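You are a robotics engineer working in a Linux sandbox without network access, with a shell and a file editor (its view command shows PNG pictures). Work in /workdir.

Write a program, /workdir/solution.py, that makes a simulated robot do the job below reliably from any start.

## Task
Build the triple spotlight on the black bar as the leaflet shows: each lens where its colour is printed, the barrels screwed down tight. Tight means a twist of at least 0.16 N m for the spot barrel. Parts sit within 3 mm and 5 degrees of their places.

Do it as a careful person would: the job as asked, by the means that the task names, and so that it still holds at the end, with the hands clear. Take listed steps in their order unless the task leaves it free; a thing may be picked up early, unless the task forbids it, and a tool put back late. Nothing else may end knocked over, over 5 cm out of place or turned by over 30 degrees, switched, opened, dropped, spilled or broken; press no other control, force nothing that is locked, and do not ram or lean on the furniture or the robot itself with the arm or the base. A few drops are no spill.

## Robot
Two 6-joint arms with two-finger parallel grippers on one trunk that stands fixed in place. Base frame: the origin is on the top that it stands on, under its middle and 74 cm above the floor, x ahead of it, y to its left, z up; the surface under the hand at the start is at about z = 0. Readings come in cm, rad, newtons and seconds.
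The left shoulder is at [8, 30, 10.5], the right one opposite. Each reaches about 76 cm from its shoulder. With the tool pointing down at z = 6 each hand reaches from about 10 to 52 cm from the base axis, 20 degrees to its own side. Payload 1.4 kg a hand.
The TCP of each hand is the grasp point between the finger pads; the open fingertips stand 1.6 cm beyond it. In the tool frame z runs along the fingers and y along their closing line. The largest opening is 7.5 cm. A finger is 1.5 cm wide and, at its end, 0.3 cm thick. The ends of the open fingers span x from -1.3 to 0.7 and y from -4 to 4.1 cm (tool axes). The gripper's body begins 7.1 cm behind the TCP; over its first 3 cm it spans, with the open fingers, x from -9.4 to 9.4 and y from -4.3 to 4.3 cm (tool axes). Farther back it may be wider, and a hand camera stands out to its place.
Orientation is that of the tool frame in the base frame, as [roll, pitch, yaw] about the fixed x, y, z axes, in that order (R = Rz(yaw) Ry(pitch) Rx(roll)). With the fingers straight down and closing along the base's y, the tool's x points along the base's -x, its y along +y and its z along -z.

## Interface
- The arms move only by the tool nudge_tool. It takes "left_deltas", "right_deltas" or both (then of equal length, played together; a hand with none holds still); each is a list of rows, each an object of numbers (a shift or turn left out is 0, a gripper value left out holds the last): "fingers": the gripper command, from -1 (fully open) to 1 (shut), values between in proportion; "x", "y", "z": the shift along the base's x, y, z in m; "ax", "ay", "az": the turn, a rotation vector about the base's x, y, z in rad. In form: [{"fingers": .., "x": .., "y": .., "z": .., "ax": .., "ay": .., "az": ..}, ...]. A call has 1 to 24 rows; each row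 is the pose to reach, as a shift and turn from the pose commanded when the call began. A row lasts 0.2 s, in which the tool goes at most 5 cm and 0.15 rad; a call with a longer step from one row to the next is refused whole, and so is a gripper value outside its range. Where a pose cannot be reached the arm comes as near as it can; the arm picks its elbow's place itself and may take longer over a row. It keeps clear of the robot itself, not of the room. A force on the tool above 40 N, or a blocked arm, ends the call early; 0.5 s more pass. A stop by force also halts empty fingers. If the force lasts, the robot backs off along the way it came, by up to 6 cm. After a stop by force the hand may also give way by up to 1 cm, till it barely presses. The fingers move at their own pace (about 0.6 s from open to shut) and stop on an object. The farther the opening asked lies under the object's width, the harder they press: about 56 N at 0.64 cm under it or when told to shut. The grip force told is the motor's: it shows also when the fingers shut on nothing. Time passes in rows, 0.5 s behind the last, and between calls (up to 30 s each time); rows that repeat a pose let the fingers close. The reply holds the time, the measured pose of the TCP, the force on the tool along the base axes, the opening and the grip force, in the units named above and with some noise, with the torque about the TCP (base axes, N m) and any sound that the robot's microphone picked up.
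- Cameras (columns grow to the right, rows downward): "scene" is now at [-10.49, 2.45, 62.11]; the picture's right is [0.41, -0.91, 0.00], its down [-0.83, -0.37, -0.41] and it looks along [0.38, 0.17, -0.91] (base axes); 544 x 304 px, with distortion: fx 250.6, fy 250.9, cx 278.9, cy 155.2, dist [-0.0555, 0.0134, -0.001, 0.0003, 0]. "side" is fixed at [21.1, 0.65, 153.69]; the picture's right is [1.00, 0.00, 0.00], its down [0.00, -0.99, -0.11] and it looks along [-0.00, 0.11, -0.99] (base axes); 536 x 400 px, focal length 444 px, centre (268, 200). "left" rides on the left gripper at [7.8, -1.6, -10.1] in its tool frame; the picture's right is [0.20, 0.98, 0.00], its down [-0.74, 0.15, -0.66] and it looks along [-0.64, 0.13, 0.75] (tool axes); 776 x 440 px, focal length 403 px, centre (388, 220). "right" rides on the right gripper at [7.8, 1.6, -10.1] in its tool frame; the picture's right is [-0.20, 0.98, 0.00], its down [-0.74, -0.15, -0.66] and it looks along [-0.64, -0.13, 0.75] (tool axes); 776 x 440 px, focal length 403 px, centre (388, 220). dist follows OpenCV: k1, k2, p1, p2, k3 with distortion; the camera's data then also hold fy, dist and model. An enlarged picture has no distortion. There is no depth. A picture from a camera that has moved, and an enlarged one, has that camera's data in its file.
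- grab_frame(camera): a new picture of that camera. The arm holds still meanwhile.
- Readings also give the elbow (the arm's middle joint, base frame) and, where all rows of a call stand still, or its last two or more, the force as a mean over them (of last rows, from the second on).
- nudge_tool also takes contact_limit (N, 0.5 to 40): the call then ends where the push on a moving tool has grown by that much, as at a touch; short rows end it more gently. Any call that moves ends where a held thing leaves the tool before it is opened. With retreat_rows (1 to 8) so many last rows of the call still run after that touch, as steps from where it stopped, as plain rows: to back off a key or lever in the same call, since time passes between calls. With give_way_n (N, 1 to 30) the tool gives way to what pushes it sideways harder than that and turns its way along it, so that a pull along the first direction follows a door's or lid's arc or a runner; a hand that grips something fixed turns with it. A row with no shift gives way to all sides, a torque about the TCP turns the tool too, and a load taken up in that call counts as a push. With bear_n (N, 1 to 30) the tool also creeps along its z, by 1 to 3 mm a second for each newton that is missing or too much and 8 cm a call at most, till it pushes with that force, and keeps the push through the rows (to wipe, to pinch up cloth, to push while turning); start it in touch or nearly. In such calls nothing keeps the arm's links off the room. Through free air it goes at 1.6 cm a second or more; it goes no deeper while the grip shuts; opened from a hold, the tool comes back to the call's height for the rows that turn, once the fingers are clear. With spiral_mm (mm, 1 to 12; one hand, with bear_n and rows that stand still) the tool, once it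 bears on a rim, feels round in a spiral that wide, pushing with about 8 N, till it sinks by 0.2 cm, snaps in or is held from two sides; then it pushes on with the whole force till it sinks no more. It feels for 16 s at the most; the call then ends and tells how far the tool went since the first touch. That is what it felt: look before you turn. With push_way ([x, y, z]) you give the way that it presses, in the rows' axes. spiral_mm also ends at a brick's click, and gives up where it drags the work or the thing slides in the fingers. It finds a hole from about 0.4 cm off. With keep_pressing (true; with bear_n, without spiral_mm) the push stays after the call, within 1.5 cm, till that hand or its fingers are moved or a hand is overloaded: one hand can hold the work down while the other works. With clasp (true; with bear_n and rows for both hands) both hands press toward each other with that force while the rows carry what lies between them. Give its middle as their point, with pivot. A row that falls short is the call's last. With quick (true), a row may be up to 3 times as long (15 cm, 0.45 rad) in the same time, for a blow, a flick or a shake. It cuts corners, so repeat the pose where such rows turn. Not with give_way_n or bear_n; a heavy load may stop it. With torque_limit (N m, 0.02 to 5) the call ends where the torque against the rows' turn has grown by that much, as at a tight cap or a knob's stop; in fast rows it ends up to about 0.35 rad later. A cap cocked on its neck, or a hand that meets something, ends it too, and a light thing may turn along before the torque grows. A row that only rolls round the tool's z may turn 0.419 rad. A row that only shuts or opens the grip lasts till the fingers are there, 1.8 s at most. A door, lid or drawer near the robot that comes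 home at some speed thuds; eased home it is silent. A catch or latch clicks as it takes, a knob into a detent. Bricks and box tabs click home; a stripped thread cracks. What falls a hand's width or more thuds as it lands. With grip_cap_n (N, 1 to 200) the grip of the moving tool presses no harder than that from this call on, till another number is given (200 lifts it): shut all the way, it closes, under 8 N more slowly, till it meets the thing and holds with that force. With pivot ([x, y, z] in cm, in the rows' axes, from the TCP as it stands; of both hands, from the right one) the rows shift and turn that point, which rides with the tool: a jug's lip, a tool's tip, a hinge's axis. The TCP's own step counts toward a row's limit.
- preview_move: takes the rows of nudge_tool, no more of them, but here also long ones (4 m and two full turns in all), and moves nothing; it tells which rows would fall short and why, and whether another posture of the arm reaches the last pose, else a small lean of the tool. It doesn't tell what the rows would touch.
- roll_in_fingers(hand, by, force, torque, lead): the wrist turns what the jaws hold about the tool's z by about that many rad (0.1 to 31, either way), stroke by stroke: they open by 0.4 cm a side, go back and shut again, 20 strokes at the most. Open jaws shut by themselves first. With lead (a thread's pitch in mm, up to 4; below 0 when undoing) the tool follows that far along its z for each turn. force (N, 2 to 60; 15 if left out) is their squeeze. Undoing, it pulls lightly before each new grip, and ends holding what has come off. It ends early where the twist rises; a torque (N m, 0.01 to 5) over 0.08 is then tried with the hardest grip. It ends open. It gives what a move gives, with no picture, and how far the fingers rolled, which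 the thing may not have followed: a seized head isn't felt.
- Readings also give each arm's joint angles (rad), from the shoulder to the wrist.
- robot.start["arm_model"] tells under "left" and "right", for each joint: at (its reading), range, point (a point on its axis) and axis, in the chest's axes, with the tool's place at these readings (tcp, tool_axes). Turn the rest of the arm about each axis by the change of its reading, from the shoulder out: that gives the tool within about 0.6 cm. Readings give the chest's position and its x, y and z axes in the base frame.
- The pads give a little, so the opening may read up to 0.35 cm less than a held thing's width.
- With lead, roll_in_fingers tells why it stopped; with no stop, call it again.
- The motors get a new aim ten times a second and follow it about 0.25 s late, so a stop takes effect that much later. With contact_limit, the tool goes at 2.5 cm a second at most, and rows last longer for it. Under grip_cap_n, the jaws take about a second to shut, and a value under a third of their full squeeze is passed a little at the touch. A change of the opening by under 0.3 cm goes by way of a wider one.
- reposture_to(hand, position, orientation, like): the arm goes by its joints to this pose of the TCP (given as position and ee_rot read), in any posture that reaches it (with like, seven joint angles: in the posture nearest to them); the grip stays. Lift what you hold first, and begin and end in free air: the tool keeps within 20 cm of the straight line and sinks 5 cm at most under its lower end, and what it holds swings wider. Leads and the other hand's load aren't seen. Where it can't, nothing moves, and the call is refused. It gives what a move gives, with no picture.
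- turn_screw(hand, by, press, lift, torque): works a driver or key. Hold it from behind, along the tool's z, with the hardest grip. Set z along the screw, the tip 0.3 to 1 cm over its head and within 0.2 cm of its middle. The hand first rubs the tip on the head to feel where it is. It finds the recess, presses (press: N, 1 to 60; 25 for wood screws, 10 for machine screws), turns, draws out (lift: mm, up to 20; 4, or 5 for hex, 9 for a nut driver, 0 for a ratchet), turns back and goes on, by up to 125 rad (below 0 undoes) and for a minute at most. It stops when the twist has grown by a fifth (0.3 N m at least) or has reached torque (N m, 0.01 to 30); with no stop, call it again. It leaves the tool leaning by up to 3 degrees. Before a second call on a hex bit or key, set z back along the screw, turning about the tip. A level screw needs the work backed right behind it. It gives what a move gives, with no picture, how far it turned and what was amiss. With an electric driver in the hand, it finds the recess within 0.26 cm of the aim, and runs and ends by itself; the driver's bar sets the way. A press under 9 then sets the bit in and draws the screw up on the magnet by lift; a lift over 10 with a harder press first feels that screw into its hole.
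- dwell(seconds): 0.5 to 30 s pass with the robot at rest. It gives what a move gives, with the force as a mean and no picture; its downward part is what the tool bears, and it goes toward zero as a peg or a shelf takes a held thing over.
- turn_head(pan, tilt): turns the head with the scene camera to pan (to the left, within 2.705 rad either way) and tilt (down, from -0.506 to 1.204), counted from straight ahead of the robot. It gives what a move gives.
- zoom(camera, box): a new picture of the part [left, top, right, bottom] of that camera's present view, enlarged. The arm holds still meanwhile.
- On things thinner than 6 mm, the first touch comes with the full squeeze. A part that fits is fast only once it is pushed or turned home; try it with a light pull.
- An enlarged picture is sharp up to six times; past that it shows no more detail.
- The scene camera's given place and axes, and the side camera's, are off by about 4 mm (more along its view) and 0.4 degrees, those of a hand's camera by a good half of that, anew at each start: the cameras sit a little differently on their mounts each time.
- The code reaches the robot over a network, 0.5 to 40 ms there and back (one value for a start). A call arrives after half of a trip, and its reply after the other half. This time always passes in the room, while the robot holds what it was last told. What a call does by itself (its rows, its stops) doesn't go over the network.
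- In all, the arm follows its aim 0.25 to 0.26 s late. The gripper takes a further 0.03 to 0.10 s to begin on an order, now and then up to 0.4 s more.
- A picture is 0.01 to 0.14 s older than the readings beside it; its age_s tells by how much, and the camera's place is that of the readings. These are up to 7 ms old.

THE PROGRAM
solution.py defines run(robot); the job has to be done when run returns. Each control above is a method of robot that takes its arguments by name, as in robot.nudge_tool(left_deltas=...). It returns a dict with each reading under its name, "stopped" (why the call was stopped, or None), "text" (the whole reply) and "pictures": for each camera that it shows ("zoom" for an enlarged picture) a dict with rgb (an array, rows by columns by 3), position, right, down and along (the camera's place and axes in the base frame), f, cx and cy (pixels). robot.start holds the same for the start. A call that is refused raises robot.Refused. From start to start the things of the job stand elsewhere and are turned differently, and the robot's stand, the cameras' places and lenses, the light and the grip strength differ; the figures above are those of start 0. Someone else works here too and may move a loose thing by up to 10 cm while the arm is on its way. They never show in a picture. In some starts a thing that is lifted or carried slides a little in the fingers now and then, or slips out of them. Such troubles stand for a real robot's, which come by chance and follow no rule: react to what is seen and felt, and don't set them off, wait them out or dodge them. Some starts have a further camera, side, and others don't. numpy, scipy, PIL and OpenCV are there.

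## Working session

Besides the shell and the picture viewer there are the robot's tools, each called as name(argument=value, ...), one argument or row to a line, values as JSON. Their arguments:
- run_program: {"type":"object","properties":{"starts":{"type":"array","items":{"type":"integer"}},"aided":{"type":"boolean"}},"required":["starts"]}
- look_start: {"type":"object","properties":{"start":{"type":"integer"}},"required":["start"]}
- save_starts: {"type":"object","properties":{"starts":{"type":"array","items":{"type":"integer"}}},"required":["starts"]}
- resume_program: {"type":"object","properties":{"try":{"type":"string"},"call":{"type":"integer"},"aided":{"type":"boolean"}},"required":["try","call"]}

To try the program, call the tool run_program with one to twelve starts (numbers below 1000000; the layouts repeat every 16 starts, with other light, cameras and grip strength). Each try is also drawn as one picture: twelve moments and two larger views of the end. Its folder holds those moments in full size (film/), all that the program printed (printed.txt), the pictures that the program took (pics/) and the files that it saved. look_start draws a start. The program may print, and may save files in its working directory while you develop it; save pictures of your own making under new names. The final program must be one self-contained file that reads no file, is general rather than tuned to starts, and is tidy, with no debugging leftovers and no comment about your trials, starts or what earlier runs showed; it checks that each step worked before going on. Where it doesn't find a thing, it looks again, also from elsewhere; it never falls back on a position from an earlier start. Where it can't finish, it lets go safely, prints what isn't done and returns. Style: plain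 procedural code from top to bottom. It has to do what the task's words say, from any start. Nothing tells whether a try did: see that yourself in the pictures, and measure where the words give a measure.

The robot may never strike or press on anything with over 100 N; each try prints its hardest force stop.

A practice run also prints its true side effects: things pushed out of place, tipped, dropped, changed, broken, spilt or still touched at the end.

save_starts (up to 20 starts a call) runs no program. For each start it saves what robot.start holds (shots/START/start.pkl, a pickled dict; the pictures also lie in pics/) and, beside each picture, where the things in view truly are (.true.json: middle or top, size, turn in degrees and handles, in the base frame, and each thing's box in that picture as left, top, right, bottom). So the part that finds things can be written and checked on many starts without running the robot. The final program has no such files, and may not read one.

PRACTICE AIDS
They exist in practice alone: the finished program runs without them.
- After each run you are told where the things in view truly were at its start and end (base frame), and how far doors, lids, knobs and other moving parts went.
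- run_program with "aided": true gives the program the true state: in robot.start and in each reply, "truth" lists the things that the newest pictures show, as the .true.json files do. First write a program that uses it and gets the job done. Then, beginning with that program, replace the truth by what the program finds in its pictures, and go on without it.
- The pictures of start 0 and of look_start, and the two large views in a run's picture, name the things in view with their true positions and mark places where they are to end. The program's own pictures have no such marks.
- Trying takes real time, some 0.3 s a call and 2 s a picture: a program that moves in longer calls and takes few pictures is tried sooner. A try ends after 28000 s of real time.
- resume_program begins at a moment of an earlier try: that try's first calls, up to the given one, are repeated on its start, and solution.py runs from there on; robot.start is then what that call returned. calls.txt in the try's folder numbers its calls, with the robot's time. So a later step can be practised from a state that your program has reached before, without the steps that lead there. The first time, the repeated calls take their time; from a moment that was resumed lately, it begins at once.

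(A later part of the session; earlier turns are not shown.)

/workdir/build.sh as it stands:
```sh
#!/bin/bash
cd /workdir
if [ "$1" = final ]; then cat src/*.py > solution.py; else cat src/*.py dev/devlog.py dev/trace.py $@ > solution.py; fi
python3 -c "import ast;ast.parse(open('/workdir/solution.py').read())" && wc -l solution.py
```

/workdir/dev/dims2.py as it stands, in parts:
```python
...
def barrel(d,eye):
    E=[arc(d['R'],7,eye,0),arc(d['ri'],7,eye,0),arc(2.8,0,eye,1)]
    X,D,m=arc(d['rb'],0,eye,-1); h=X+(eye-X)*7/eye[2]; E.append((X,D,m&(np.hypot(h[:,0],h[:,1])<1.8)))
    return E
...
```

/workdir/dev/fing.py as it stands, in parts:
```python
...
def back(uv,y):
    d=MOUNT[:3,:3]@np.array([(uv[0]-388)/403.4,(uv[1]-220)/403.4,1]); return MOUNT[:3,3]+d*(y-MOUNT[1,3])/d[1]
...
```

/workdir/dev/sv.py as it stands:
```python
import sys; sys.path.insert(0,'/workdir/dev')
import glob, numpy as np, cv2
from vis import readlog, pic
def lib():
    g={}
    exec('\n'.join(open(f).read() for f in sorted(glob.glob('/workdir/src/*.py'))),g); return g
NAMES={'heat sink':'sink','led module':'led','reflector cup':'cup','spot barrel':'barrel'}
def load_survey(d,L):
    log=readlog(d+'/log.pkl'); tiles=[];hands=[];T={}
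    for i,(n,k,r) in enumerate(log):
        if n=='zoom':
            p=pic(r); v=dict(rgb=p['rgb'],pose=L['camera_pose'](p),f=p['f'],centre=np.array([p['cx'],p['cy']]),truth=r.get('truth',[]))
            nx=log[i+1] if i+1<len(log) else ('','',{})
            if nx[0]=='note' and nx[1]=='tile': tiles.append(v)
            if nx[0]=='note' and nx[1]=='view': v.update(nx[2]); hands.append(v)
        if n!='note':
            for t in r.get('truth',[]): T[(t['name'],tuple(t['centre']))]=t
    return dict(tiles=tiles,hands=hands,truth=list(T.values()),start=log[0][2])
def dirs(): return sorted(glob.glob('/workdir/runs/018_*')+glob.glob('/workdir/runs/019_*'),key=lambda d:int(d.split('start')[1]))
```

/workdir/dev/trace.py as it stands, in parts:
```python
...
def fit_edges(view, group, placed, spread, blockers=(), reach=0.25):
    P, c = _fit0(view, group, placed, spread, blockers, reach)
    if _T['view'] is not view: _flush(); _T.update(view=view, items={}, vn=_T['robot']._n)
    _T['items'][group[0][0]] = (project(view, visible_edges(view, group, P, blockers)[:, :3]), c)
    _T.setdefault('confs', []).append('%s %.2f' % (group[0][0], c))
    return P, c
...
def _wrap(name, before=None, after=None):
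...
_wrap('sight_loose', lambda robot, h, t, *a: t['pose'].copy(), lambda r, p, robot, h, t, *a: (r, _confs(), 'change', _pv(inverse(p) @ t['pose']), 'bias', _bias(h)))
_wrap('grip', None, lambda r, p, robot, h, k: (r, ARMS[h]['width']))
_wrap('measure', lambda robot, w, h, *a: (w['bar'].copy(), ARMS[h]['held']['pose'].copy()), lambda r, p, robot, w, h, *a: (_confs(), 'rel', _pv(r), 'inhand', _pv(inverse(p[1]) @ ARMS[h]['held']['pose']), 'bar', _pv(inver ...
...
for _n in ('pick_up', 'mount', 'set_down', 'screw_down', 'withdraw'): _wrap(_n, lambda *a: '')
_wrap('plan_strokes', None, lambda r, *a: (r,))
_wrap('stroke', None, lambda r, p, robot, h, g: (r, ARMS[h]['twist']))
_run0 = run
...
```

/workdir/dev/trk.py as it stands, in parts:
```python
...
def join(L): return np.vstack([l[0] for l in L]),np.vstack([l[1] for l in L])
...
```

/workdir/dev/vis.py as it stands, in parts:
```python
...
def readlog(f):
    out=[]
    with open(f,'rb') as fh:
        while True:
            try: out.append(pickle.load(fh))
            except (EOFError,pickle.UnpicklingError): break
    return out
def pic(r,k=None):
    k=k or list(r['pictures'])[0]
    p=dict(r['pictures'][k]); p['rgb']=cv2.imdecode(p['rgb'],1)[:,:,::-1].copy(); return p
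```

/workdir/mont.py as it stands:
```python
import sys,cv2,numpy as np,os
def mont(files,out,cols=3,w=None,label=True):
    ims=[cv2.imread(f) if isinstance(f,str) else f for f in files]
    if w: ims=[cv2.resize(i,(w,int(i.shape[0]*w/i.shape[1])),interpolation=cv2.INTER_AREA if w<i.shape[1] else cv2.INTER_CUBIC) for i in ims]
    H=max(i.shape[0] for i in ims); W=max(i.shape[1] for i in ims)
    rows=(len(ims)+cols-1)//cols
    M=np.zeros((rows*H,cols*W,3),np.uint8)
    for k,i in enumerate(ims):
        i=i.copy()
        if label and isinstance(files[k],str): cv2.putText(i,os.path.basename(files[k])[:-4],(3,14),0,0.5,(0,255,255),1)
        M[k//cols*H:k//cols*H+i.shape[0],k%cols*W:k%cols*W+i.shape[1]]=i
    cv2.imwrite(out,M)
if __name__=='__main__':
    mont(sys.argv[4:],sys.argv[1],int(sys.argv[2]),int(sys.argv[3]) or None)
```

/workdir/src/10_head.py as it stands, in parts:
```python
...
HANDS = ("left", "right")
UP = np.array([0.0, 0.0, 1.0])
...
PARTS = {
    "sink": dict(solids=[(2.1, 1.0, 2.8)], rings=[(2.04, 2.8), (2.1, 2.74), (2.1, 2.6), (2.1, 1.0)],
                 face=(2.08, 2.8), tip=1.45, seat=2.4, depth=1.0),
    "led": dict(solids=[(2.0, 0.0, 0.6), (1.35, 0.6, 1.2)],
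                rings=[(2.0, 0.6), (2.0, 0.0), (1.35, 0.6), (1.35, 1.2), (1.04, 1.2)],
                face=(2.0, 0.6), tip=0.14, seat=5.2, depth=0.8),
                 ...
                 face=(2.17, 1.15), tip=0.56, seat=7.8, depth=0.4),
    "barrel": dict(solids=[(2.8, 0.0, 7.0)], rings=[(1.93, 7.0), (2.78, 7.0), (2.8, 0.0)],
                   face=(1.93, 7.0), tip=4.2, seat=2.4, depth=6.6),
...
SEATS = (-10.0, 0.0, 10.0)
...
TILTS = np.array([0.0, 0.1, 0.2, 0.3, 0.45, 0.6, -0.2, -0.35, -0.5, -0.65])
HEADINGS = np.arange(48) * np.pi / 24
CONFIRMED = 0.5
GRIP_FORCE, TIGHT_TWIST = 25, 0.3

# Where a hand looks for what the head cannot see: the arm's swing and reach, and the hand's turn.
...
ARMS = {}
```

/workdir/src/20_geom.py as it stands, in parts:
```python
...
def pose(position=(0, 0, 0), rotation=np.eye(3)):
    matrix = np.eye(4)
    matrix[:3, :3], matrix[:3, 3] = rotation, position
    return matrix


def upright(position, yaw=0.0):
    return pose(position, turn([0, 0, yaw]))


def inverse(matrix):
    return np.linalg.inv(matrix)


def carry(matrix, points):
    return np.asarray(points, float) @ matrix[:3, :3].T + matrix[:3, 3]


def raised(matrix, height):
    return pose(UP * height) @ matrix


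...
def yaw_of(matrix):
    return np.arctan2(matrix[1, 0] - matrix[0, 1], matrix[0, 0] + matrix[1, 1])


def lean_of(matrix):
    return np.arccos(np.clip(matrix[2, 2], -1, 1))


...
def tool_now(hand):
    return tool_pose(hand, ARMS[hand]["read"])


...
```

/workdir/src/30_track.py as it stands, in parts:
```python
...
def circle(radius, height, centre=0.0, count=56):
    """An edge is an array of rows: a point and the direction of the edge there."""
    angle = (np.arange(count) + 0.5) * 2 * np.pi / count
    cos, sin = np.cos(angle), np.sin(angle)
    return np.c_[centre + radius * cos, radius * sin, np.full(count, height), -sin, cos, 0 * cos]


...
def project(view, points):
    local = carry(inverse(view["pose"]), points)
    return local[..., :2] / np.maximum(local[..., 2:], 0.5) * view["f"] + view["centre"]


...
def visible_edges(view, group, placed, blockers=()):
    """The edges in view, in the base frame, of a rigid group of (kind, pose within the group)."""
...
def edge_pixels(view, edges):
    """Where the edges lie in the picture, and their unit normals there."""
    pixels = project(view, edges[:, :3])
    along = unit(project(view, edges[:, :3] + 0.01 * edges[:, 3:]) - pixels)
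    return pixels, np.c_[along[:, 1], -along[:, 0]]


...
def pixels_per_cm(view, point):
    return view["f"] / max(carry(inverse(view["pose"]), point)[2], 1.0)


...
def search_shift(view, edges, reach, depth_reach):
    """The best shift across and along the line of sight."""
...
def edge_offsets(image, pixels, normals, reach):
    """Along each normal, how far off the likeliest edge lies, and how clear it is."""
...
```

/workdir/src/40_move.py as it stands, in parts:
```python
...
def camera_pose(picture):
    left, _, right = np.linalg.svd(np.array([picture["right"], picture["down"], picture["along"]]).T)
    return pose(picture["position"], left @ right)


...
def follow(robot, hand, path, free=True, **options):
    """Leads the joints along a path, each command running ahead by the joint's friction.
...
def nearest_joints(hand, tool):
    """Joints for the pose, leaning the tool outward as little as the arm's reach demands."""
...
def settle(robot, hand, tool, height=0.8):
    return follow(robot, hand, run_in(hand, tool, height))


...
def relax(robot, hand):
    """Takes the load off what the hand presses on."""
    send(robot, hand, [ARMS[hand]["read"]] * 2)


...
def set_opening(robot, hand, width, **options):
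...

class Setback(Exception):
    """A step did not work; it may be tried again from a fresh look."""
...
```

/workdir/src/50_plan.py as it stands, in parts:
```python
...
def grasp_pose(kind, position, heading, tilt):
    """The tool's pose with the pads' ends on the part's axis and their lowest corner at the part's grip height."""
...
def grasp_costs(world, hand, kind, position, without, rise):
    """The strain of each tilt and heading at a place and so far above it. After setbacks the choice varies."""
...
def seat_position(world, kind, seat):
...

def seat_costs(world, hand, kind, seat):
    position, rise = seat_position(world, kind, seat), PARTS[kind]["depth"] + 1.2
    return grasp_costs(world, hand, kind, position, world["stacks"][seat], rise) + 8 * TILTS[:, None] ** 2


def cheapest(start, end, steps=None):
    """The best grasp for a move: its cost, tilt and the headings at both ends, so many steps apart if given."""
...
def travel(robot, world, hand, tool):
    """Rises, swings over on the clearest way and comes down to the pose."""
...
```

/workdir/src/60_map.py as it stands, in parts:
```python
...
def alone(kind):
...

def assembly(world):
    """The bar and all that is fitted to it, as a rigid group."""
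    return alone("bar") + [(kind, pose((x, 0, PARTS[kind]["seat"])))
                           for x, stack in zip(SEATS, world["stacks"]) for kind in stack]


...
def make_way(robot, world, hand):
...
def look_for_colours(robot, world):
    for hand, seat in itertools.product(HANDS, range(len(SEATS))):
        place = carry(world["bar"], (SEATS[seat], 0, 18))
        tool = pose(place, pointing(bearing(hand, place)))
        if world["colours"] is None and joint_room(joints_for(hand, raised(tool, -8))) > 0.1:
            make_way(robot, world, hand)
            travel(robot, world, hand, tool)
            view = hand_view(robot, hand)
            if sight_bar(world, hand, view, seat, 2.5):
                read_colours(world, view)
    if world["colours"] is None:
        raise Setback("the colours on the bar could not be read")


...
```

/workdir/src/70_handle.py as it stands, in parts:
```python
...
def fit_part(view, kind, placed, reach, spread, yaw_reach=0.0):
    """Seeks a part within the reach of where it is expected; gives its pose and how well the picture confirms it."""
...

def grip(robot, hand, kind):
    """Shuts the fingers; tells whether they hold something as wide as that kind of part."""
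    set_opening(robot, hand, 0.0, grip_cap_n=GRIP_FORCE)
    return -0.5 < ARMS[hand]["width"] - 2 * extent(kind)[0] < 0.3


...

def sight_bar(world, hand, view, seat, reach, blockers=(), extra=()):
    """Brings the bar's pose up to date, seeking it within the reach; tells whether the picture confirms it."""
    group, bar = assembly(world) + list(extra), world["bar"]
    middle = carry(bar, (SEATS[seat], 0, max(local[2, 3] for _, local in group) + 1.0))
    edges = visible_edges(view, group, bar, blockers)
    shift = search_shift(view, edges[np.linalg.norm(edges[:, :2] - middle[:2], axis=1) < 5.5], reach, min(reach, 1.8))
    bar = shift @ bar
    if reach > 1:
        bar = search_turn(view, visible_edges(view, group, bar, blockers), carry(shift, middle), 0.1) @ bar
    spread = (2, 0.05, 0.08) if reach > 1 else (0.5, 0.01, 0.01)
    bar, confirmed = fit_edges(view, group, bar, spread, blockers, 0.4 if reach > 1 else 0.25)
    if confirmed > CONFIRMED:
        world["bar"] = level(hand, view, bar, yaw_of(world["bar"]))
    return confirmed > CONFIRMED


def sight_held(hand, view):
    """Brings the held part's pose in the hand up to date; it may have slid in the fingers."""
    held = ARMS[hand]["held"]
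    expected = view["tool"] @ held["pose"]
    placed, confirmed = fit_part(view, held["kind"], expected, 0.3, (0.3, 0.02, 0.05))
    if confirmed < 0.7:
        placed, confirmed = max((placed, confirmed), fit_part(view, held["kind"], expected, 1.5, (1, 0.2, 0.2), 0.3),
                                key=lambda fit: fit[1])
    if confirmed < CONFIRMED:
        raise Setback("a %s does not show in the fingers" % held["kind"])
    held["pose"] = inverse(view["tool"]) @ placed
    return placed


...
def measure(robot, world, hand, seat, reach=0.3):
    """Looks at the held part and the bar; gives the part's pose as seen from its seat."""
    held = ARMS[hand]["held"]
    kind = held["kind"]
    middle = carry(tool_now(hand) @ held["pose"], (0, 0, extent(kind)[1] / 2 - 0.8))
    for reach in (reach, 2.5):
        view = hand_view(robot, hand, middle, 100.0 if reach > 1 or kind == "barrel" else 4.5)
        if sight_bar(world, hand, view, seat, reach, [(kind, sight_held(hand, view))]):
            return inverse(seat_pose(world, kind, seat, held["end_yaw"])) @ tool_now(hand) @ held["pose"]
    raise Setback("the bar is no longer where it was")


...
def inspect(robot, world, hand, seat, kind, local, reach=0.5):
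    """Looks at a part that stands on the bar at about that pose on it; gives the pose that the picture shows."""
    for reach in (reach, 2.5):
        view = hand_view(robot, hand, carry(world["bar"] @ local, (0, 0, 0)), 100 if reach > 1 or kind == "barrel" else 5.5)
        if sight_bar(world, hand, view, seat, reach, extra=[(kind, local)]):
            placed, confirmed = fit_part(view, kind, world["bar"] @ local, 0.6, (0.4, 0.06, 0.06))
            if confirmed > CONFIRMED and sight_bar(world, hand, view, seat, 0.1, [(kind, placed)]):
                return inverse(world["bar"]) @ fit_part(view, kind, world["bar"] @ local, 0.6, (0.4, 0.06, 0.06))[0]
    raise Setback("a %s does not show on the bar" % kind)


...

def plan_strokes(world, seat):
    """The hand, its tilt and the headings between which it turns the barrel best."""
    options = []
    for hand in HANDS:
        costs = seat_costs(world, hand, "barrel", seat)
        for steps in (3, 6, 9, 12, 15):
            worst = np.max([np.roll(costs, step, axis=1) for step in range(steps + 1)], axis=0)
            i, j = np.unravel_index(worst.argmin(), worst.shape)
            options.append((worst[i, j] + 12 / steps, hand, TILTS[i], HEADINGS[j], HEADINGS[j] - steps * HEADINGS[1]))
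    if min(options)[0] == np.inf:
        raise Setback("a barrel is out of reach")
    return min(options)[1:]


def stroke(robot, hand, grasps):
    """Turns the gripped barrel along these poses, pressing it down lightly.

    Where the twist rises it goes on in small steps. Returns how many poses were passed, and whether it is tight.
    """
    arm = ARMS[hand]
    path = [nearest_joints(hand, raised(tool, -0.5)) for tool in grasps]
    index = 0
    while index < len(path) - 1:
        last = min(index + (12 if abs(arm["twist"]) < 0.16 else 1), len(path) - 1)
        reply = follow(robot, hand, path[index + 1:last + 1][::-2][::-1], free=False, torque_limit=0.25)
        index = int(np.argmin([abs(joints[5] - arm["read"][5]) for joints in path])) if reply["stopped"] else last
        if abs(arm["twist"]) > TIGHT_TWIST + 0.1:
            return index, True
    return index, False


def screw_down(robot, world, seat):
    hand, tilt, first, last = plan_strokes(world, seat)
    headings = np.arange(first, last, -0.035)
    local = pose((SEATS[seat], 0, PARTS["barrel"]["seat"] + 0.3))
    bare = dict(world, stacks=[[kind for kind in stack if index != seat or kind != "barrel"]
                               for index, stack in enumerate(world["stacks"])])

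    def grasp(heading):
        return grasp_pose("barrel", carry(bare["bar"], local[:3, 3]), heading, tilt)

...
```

```bash
cd /workdir/runs/020_start32; python3 ../../mont.py /tmp/m.png 3 520 o0297.jpg o0301.jpg o0310.jpg o0439.jpg o0445.jpg o0452.jpg o0456.jpg o0472.jpg o0491.jpg o0630.jpg o0634.jpg o0970.jpg; awk '$1>=431 && $1<=456' trace.txt | cut -c1-200
```

```text
 431   inspect [bar 0.65,lens 0.94,bar 0.67,lens 0.96] [-0.8  1.   0.6 -0.7  1.  42.1] bias [-1.6 -2.5 -1.  -4.4]
 431  approach left ('barrel', None) at [  5.2 -12.7] seat 1 spot None cost 0.4 tilt 0.1 head 3.27->5.24  t=703 real=1045
 439   sight_loose True [barrel 0.72,barrel 0.70] change [ 6.6  2.9  0.   0.  -0.   0.2] bias [  2.3   3.4  -2.7 -11.6]
 439  approach True
 439  pick_up 
 441   sight_loose True [barrel 0.61,barrel 0.61] change [ 0.3 -1.4  0.   0.   0.   0. ] bias [  2.2   3.6  -2.7 -12.3]
 443   sight_loose True [barrel 0.64,barrel 0.63] change [-2.1 -0.8 -0.  -0.   0.   0. ] bias [ 2.   3.5 -2.7 -9.9]
 445   sight_loose True [barrel 0.63,barrel 0.62] change [-0.4  0.1 -0.  -0.   0.  -0. ] bias [ 2.   3.5 -2.7 -9.9]
 447   sight_loose True [barrel 0.60,barrel 0.59] change [ 0.  -0.2 -0.   0.   0.   0. ] bias [ 2.   3.5 -2.7 -9.8]
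 448   grip True 5.54
 449  mount 
 452   measure [barrel 0.66,barrel 0.66,barrel 0.66,bar 0.70] rel [ -7.6 -55.4  98.4   0.9   1.1   0.8] inhand [-0.8 -0.   0.5  0.1 -0.1 -0. ] bar [8.3 5.5] bias [ 0.9  2.4 -2.2 -7.7]
 454   measure [barrel 0.67,barrel 0.67,barrel 0.67,bar 0.63] rel [ 1.2 -2.5 66.5  0.8 -0.4  0.4] inhand [ 0.1 -0.   0.  -0.  -0.   0. ] bar [-0.8  4.4] bias [  0.4   2.6  -1.9 -10.3]
 456   measure [barrel 0.68,barrel 0.68,barrel 0.67,bar 0.71] rel [ 0.6 -1.4 72.7 -0.7 -0.2 -0.7] inhand [ 0.1  0.1  0.1 -0.  -0.1 -0. ] bar [-1.   0.8] bias [ 1.1  2.5 -2.7 -8.3]
```

View /tmp/m.png

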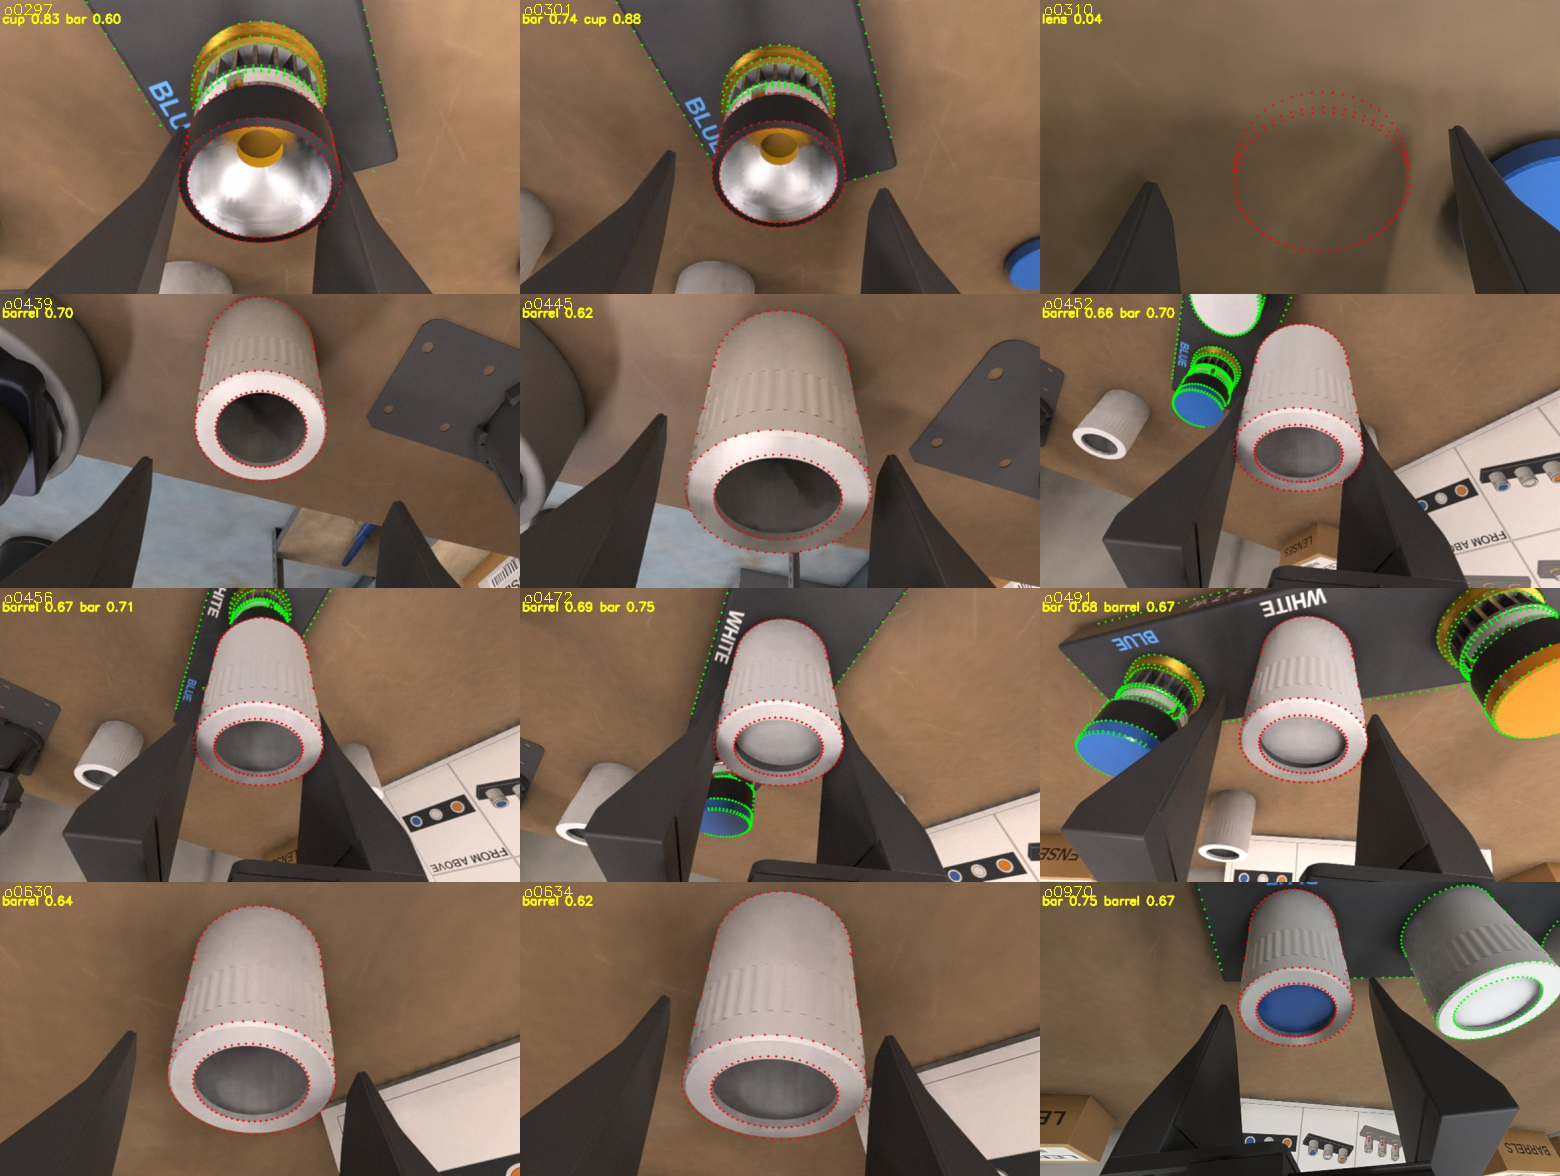

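```bash
cd /workdir/dev; cat > t8.py <<'EOF'
from sv import *
L=lib(); globals().update(L); np.set_printoptions(precision=2,suppress=True,linewidth=200)
log=[l for l in readlog('/workdir/runs/020_start32/log.pkl') if l[0]!='note']
views=[]
for i in (439,441,445,456,472,491,628,630,634,970):
    r=log[i][2]; p=pic(r); v=dict(rgb=p['rgb'],pose=camera_pose(p),f=p['f'],centre=np.array([p['cx'],p['cy']]))
    c=min([t for t in r['truth'] if t['name']=='spot barrel'],key=lambda t:np.linalg.norm(project(v,np.array(t['centre']))-[388,220]))
    P=upright(np.array(c['centre'])-[0,0,3.5]); g=alone('barrel')
    P=search_shift(v,visible_edges(v,g,P),2.5,1.5)@P
    P,cf=fit_edges(v,g,P,(2,.06,1),reach=.4); P,cf=fit_edges(v,g,P,(2,.06,1)); views.append((v,P)); 
    img=cv2.GaussianBlur(np.sqrt(v['rgb'].astype(np.float32)),(0,0),1.); s=pixels_per_cm(v,P[:3,3]+UP*7); line=''
    eye=carry(inverse(P),v['pose'][:3,3]); a0=np.arctan2(eye[1],eye[0])
    for rr,h in PARTS['barrel']['rings']:
        e=circle(rr,h,0,8); R=P@upright((0,0,0),a0-np.pi/8); E=np.c_[carry(R,e[:,:3]),e[:,3:]@R[:3,:3].T]; px,n=edge_pixels(v,E); o,cl=edge_offsets(img,px,n,.15*s)
        sg=np.sign((n*(px-project(v,carry(P,(0,0,h))))).sum(1)); line+=' | '+' '.join('%4.1f%s'%(x,' ' if k>.25 else '?') for x,k in zip(o*sg/s*10,cl))
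    print(i,'%.2f'%cf,line)
import itertools
best=[]
for r1,h1,r2,h2 in itertools.product((1.87,1.9,1.93),(6.9,6.95,7.0),(2.74,2.77,2.8),(6.9,6.95,7.0)):
    L['PARTS']['barrel']['rings']=[(r1,h1),(r2,h2),(2.8,0.)]
    best.append((np.mean([fit_edges(v,g,P,(2,.06,1),reach=.12)[1] for v,P in views]),r1,h1,r2,h2))
for b in sorted(best)[::-1][:8]: print(b)
EOF
python3 t8.py
```

```text
439 0.72  | -0.8  -0.5  -0.2   0.1   0.0   0.1  -0.2  -0.6  | -0.1   0.0  -0.0  -0.4  -0.5  -0.4  -0.1   0.0  |  0.0  -0.1   0.7   0.8?  0.2   0.7?  0.9  -0.1 
441 0.64  | -0.8  -0.5  -0.1   0.0   0.0   0.1  -0.2  -0.6  |  0.0   0.0  -0.2  -0.7  -0.7  -0.6  -1.0   0.1  | -0.0   0.0   1.0   0.7?  0.6? -0.5?  1.0  -0.0 
445 0.61  | -1.0  -0.7   0.2   0.5   0.6   0.5?  0.2  -0.7  | -0.1   0.1  -0.6  -0.1   0.0   0.6  -0.5   0.1  | -0.0   0.1   1.2   0.2?  0.4  -0.0?  1.2   0.0 
456 0.67  | -0.9  -0.6  -0.0   0.4   1.6?  0.0?  0.1  -0.7  | -0.1   0.1  -0.7  -0.0   0.0  -0.1  -0.5   0.1  |  0.2  -0.0   1.2   0.8   1.6   0.0?  1.2  -0.0 
472 0.67  | -0.9  -0.6  -0.1   0.4   0.6? -0.1?  0.1  -0.6  |  0.0   0.0  -0.7   0.0  -0.1  -0.1  -0.4   0.1  | -0.1   0.0   1.2  -0.2   0.2  -0.2?  1.3  -0.0 
491 0.66  | -0.7  -0.4  -0.1   0.1   0.3   0.1  -1.0  -0.6  | -0.1   0.1  -0.9  -0.5  -0.5  -0.5  -0.2   0.0  | -0.0   0.0   1.1  -0.6   0.3   0.4?  1.2   0.1 
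628 0.67  | -1.0  -0.6  -0.1   0.4   0.5   0.4  -0.0  -0.7  |  0.0  -0.0   0.0  -0.1   0.0  -0.0   0.1  -0.0  | -0.3?  0.6?  0.3? -0.0?  0.5? -0.5?  0.4  -1.1?
630 0.66  | -0.8  -0.6  -0.1   0.0  -0.1  -0.0  -0.1  -0.6  | -0.1   0.0  -0.3  -0.6  -0.6  -0.6  -0.3   0.0  | -0.0   0.0   0.9  -0.0?  0.6  -0.6?  0.9   0.0 
634 0.62  | -0.8  -0.7  -0.1   0.0  -0.1   0.0  -0.0  -0.6  | -0.0   0.0  -0.9  -0.5  -0.6  -0.6   0.2   0.1  | -0.1  -0.0   0.9  -0.0? -0.3? -0.4?  0.9   0.0 
970 0.67  | -0.8  -0.6  -0.8   0.0  -0.0   0.0  -0.1  -0.5  |  0.0   0.0  -0.9  -0.6  -0.5  -0.6  -0.2   0.0  |  0.0  -0.0   1.0  -0.2  -0.3   0.8?  1.0   0.1 
(np.float64(0.9674937202538338), 1.93, 6.95, 2.77, 6.9)
(np.float64(0.9674937202538338), 1.93, 6.9, 2.77, 6.9)
(np.float64(0.9674937202538338), 1.9, 6.95, 2.77, 6.9)
(np.float64(0.9674937202538338), 1.9, 6.9, 2.77, 6.9)
(np.float64(0.9674937202538338), 1.87, 6.95, 2.77, 6.9)
(np.float64(0.9674937202538338), 1.87, 6.9, 2.77, 6.9)
(np.float64(0.9636354813664596), 1.9, 7.0, 2.74, 6.95)
(np.float64(0.9636354813664596), 1.9, 7.0, 2.74, 6.9)
```

```bash
cd /workdir/dev; python3 - <<'EOF'
s=open('t8.py').read()
s=s[:s.index('import itertools')].replace("    print(i,'%.2f'%cf,line)\n","")+'''
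for rings in ([(1.93,7),(2.78,7),(2.8,0)],[(1.9,7),(2.72,7),(2.8,6.9),(2.8,0)],[(1.9,6.98),(2.73,7),(2.8,0)],[(1.9,6.98),(2.75,6.97),(2.8,0)],[(1.9,6.97),(2.76,6.97),(2.8,0)],[(1.88,6.97),(2.75,6.98),(2.8,6.9),(2.8,0)],[(1.9,6.97),(2.78,6.92),(2.8,0)]):
    L['PARTS']['barrel']['rings']=rings; R=[fit_edges(v,g,P,(2,.06,1)) for v,P in views]
    print(rings,np.array([c for _,c in R]),np.array([len(visible_edges(v,g,P)) for v,P in views[:3]]),np.mean([carry(inverse(P),Q[:3,3])*10 for (v,P),(Q,_) in zip(views,R)],0),np.degrees(np.mean([lean_of(inverse(P)@Q) for (v,P),(Q,_) in zip(views,R)])).round(2))
'''
open('t8b.py','w').write(s)
EOF
python3 t8b.py
```

```text
[(1.93, 7), (2.78, 7), (2.8, 0)] [0.72 0.64 0.63 0.69 0.68 0.66 0.68 0.67 0.61 0.67] [148 148 148] [ 0. -0.  0.] 0.01
[(1.9, 7), (2.72, 7), (2.8, 6.9), (2.8, 0)] [0.89 0.71 0.64 0.86 0.82 0.77 0.89 0.77 0.75 0.87] [190 184 182] [-0.01  0.04 -0.16] 0.7
[(1.9, 6.98), (2.73, 7), (2.8, 0)] [0.69 0.6  0.59 0.61 0.63 0.61 0.62 0.66 0.6  0.66] [148 148 148] [0.05 0.04 0.78] 0.67
[(1.9, 6.98), (2.75, 6.97), (2.8, 0)] [0.73 0.69 0.59 0.69 0.7  0.71 0.69 0.68 0.66 0.69] [148 148 148] [-0.    0.05  1.05] 0.41
[(1.9, 6.97), (2.76, 6.97), (2.8, 0)] [0.74 0.69 0.59 0.68 0.68 0.72 0.68 0.69 0.65 0.7 ] [148 148 148] [0.01 0.04 1.05] 0.34
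[(1.88, 6.97), (2.75, 6.98), (2.8, 6.9), (2.8, 0)] [0.65 0.6  0.56 0.62 0.62 0.65 0.63 0.61 0.61 0.68] [190 184 182] [-0.07  0.02 -0.33] 0.73
[(1.9, 6.97), (2.78, 6.92), (2.8, 0)] [0.97 0.92 0.52 0.61 0.59 0.98 0.98 0.98 0.97 0.94] [128 125 122] [-0.03 -0.16 -0.38] 0.64
```

```bash
cd /workdir; python3 - <<'EOF'
p='/workdir/src/10_head.py'; s=open(p).read()
s=s.replace("rings=[(1.93, 7.0), (2.78, 7.0), (2.8, 0.0)]","rings=[(1.9, 7.0), (2.72, 7.0), (2.8, 6.9), (2.8, 0.0)]")
s=s.replace("GRIP_FORCE, TIGHT_TWIST = 25, 0.3\n","""
# Grips in N: the light one slips on a barrel that has come down. Twists in N m, as read with the wrist's friction.
FIRM_GRIP, LIGHT_GRIP = 25, 12
SNUG_TWIST, TIGHT_TWIST = 0.17, 0.4
""")
open(p,'w').write(s)
p='/workdir/src/50_plan.py'; s=open(p).read()
s=s.replace('''def seat_costs(world, hand, kind, seat):
    position, rise = seat_position(world, kind, seat), PARTS[kind]["depth"] + 1.2
    return grasp_costs(world, hand, kind, position, world["stacks"][seat], rise) + 8 * TILTS[:, None] ** 2
''','''def seat_costs(world, hand, kind, seat):
    """The same at a seat. Looking along the bar, the camera would see little of it past a barrel."""
    position, rise = seat_position(world, kind, seat), PARTS[kind]["depth"] + 1.2
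    blindness = (0.6 if kind == "barrel" else 0.1) * np.cos(HEADINGS - yaw_of(world["bar"])) ** 2
    return grasp_costs(world, hand, kind, position, world["stacks"][seat], rise) + 8 * TILTS[:, None] ** 2 + blindness
''')
open(p,'w').write(s)
p='/workdir/src/70_handle.py'; s=open(p).read()
s=s.replace('''def grip(robot, hand, kind):
    """Shuts the fingers; tells whether they hold something as wide as that kind of part."""
    set_opening(robot, hand, 0.0, grip_cap_n=GRIP_FORCE)
''','''def grip(robot, hand, kind, force=FIRM_GRIP):
    """Shuts the fingers; tells whether they hold something as wide as that kind of part."""
    set_opening(robot, hand, 0.0, grip_cap_n=force)
''')
s=s.replace("if confirmed < 0.7:","if confirmed < 0.65:")
s=s[:s.index('def plan_strokes')]+'''def plan_strokes(world, seat):
    """The hand and the tilt with which the barrel is turned best, and the headings along a stroke."""
    options = []
    for hand in HANDS:
        costs = grasp_costs(world, hand, "barrel", seat_position(world, "barrel", seat), world["stacks"][seat], 2.0)
        for steps in range(3, 25, 3):
            worst = np.max([np.roll(costs, step, axis=1) for step in range(steps + 1)], axis=0) + 8 * TILTS[:, None] ** 2
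            i, j = np.unravel_index(worst.argmin(), worst.shape)
            options.append((worst[i, j] + 15 / steps, hand, TILTS[i], HEADINGS[j], steps))
    cost, hand, tilt, first, steps = min(options)
    if cost == np.inf:
        raise Setback("a barrel is out of reach")
    return hand, tilt, first - 0.95 * HEADINGS[1] * np.arange(steps + 1)


def stroke(robot, hand, grasps, snug):
    """Grips the barrel, turns it along these poses while pressing it down lightly, lets go and turns back.

    A snug barrel is gripped firmly and turned step by step until it is tight. Returns the greatest twist read.
    """
    if not grip(robot, hand, "barrel", FIRM_GRIP if snug else LIGHT_GRIP):
        raise Setback("the fingers missed a barrel")
    path = [nearest_joints(hand, raised(tool, -0.5)) for tool in grasps]
    twist, passed = 0.0, 1
    while passed < (min(len(path), 8) if snug else len(path)) and twist < TIGHT_TWIST:
        piece = np.linspace(path[passed - 1], path[passed], 3)[1:] if snug else path[1:]
        for part in np.array_split(piece, 2):
            if twist < TIGHT_TWIST:
                follow(robot, hand, part, free=False)
                twist = max(twist, ARMS[hand]["twist"])
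        passed = passed + 1 if snug else len(path)
    relax(robot, hand)
    set_opening(robot, hand, 7.5)
    follow(robot, hand, [nearest_joints(hand, tool) for tool in grasps[passed - 2::-1]])
    return twist


def screw_down(robot, world, seat):
    hand, tilt, headings = plan_strokes(world, seat)
    local = pose((SEATS[seat], 0, PARTS["barrel"]["seat"] + 0.3))

    def grasps():
        return [grasp_pose("barrel", carry(world["bar"], local[:3, 3]), heading, tilt) for heading in headings]

    make_way(robot, world, hand)
    ARMS[hand]["fingers"] = -1.0
    travel(robot, world, hand, raised(grasps()[0], 4.0))
    local = inspect(robot, world, hand, seat, "barrel", local, 2.5)
    twist, tight = 0.0, False
    for _ in range(int(45 / (headings[0] - headings[-1]))):
        for _ in range(3):
            if np.linalg.norm((tool_now(hand) - grasps()[0])[:3, 3]) > 0.35:
                settle(robot, hand, grasps()[0])
                local = inspect(robot, world, hand, seat, "barrel", local)
        snug = twist > SNUG_TWIST
        twist = stroke(robot, hand, grasps(), snug)
        local = inspect(robot, world, hand, seat, "barrel", local)
        tight = snug and twist >= TIGHT_TWIST
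        if tight:
            break
    if not tight or local[2, 3] > PARTS["barrel"]["seat"] + 0.28 or lean_of(local) > 0.06:
        raise Setback("a barrel is not down and tight")
    world["tight"][seat] = True


'''
s=s.replace('''    """Looks at a part that stands on the bar at about that pose on it; gives the pose that the picture shows."""
    for reach in (reach, 2.5):
''','''    """Looks at the uppermost part on a seat, expected at that pose on the bar; gives the pose that it has there."""
    for reach in (reach, 2.5):
''')
s=s.replace('''        if sight_bar(world, hand, view, seat, reach, extra=[(kind, local)]):
            placed, confirmed = fit_part(view, kind, world["bar"] @ local, 0.6, (0.4, 0.06, 0.06))
            if confirmed > CONFIRMED and sight_bar(world, hand, view, seat, 0.1, [(kind, placed)]):
''','''        if sight_bar(world, hand, view, seat, reach, assembly(world, (seat, kind)) + [(kind, local)]):
            placed, confirmed = fit_part(view, kind, world["bar"] @ local, 0.6, (0.4, 0.06, 0.06))
            if confirmed > CONFIRMED and sight_bar(world, hand, view, seat, 0.1, assembly(world, (seat, kind)), [(kind, placed)]):
''')
s=s.replace('''def sight_bar(world, hand, view, seat, reach, blockers=(), extra=()):''','''def sight_bar(world, hand, view, seat, reach, group, blockers=()):''')
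s=s.replace('''    group, bar = assembly(world) + list(extra), world["bar"]
''','''    bar = world["bar"]
''')
s=s.replace('''sight_bar(world, hand, view, seat, reach, [(kind, sight_held(hand, view))])''','''sight_bar(world, hand, view, seat, reach, assembly(world), [(kind, sight_held(hand, view))])''')
open(p,'w').write(s)
p='/workdir/src/60_map.py'; s=open(p).read()
s=s.replace('''def assembly(world):
    """The bar and all that is fitted to it, as a rigid group."""
    return alone("bar") + [(kind, pose((x, 0, PARTS[kind]["seat"])))
                           for x, stack in zip(SEATS, world["stacks"]) for kind in stack]
''','''def assembly(world, without=None):
    """The bar and all that is fitted to it, as a rigid group; one (seat, kind) may be left out."""
    return alone("bar") + [(kind, pose((SEATS[seat], 0, PARTS[kind]["seat"])))
                           for seat, stack in enumerate(world["stacks"]) for kind in stack if (seat, kind) != without]
''')
s=s.replace("sight_bar(world, hand, view, seat, 2.5)","sight_bar(world, hand, view, seat, 2.5, assembly(world))")
open(p,'w').write(s)
p='/workdir/dev/trace.py'; s=open(p).read()
s=s.replace("lambda r, p, robot, h, k: (r, ARMS[h]['width'])","lambda r, p, robot, h, *k: (r, ARMS[h]['width'])")
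s=s.replace("_wrap('stroke', None, lambda r, p, robot, h, g: (r, ARMS[h]['twist']))","_wrap('stroke', None, lambda r, p, robot, h, g, snug: (snug, r, [(t['yaw'], t['centre'][2]) for t in robot._last.get('truth', []) if t['name'] == 'spot barrel' and t['centre'][2] > 4]))")
s=s.replace("_wrap('plan_strokes', None, lambda r, *a: (r,))","_wrap('plan_strokes', None, lambda r, *a: (r[0], r[1], len(r[2])))")
open(p,'w').write(s)
EOF
./build.sh
```

```text
1654 solution.py
```

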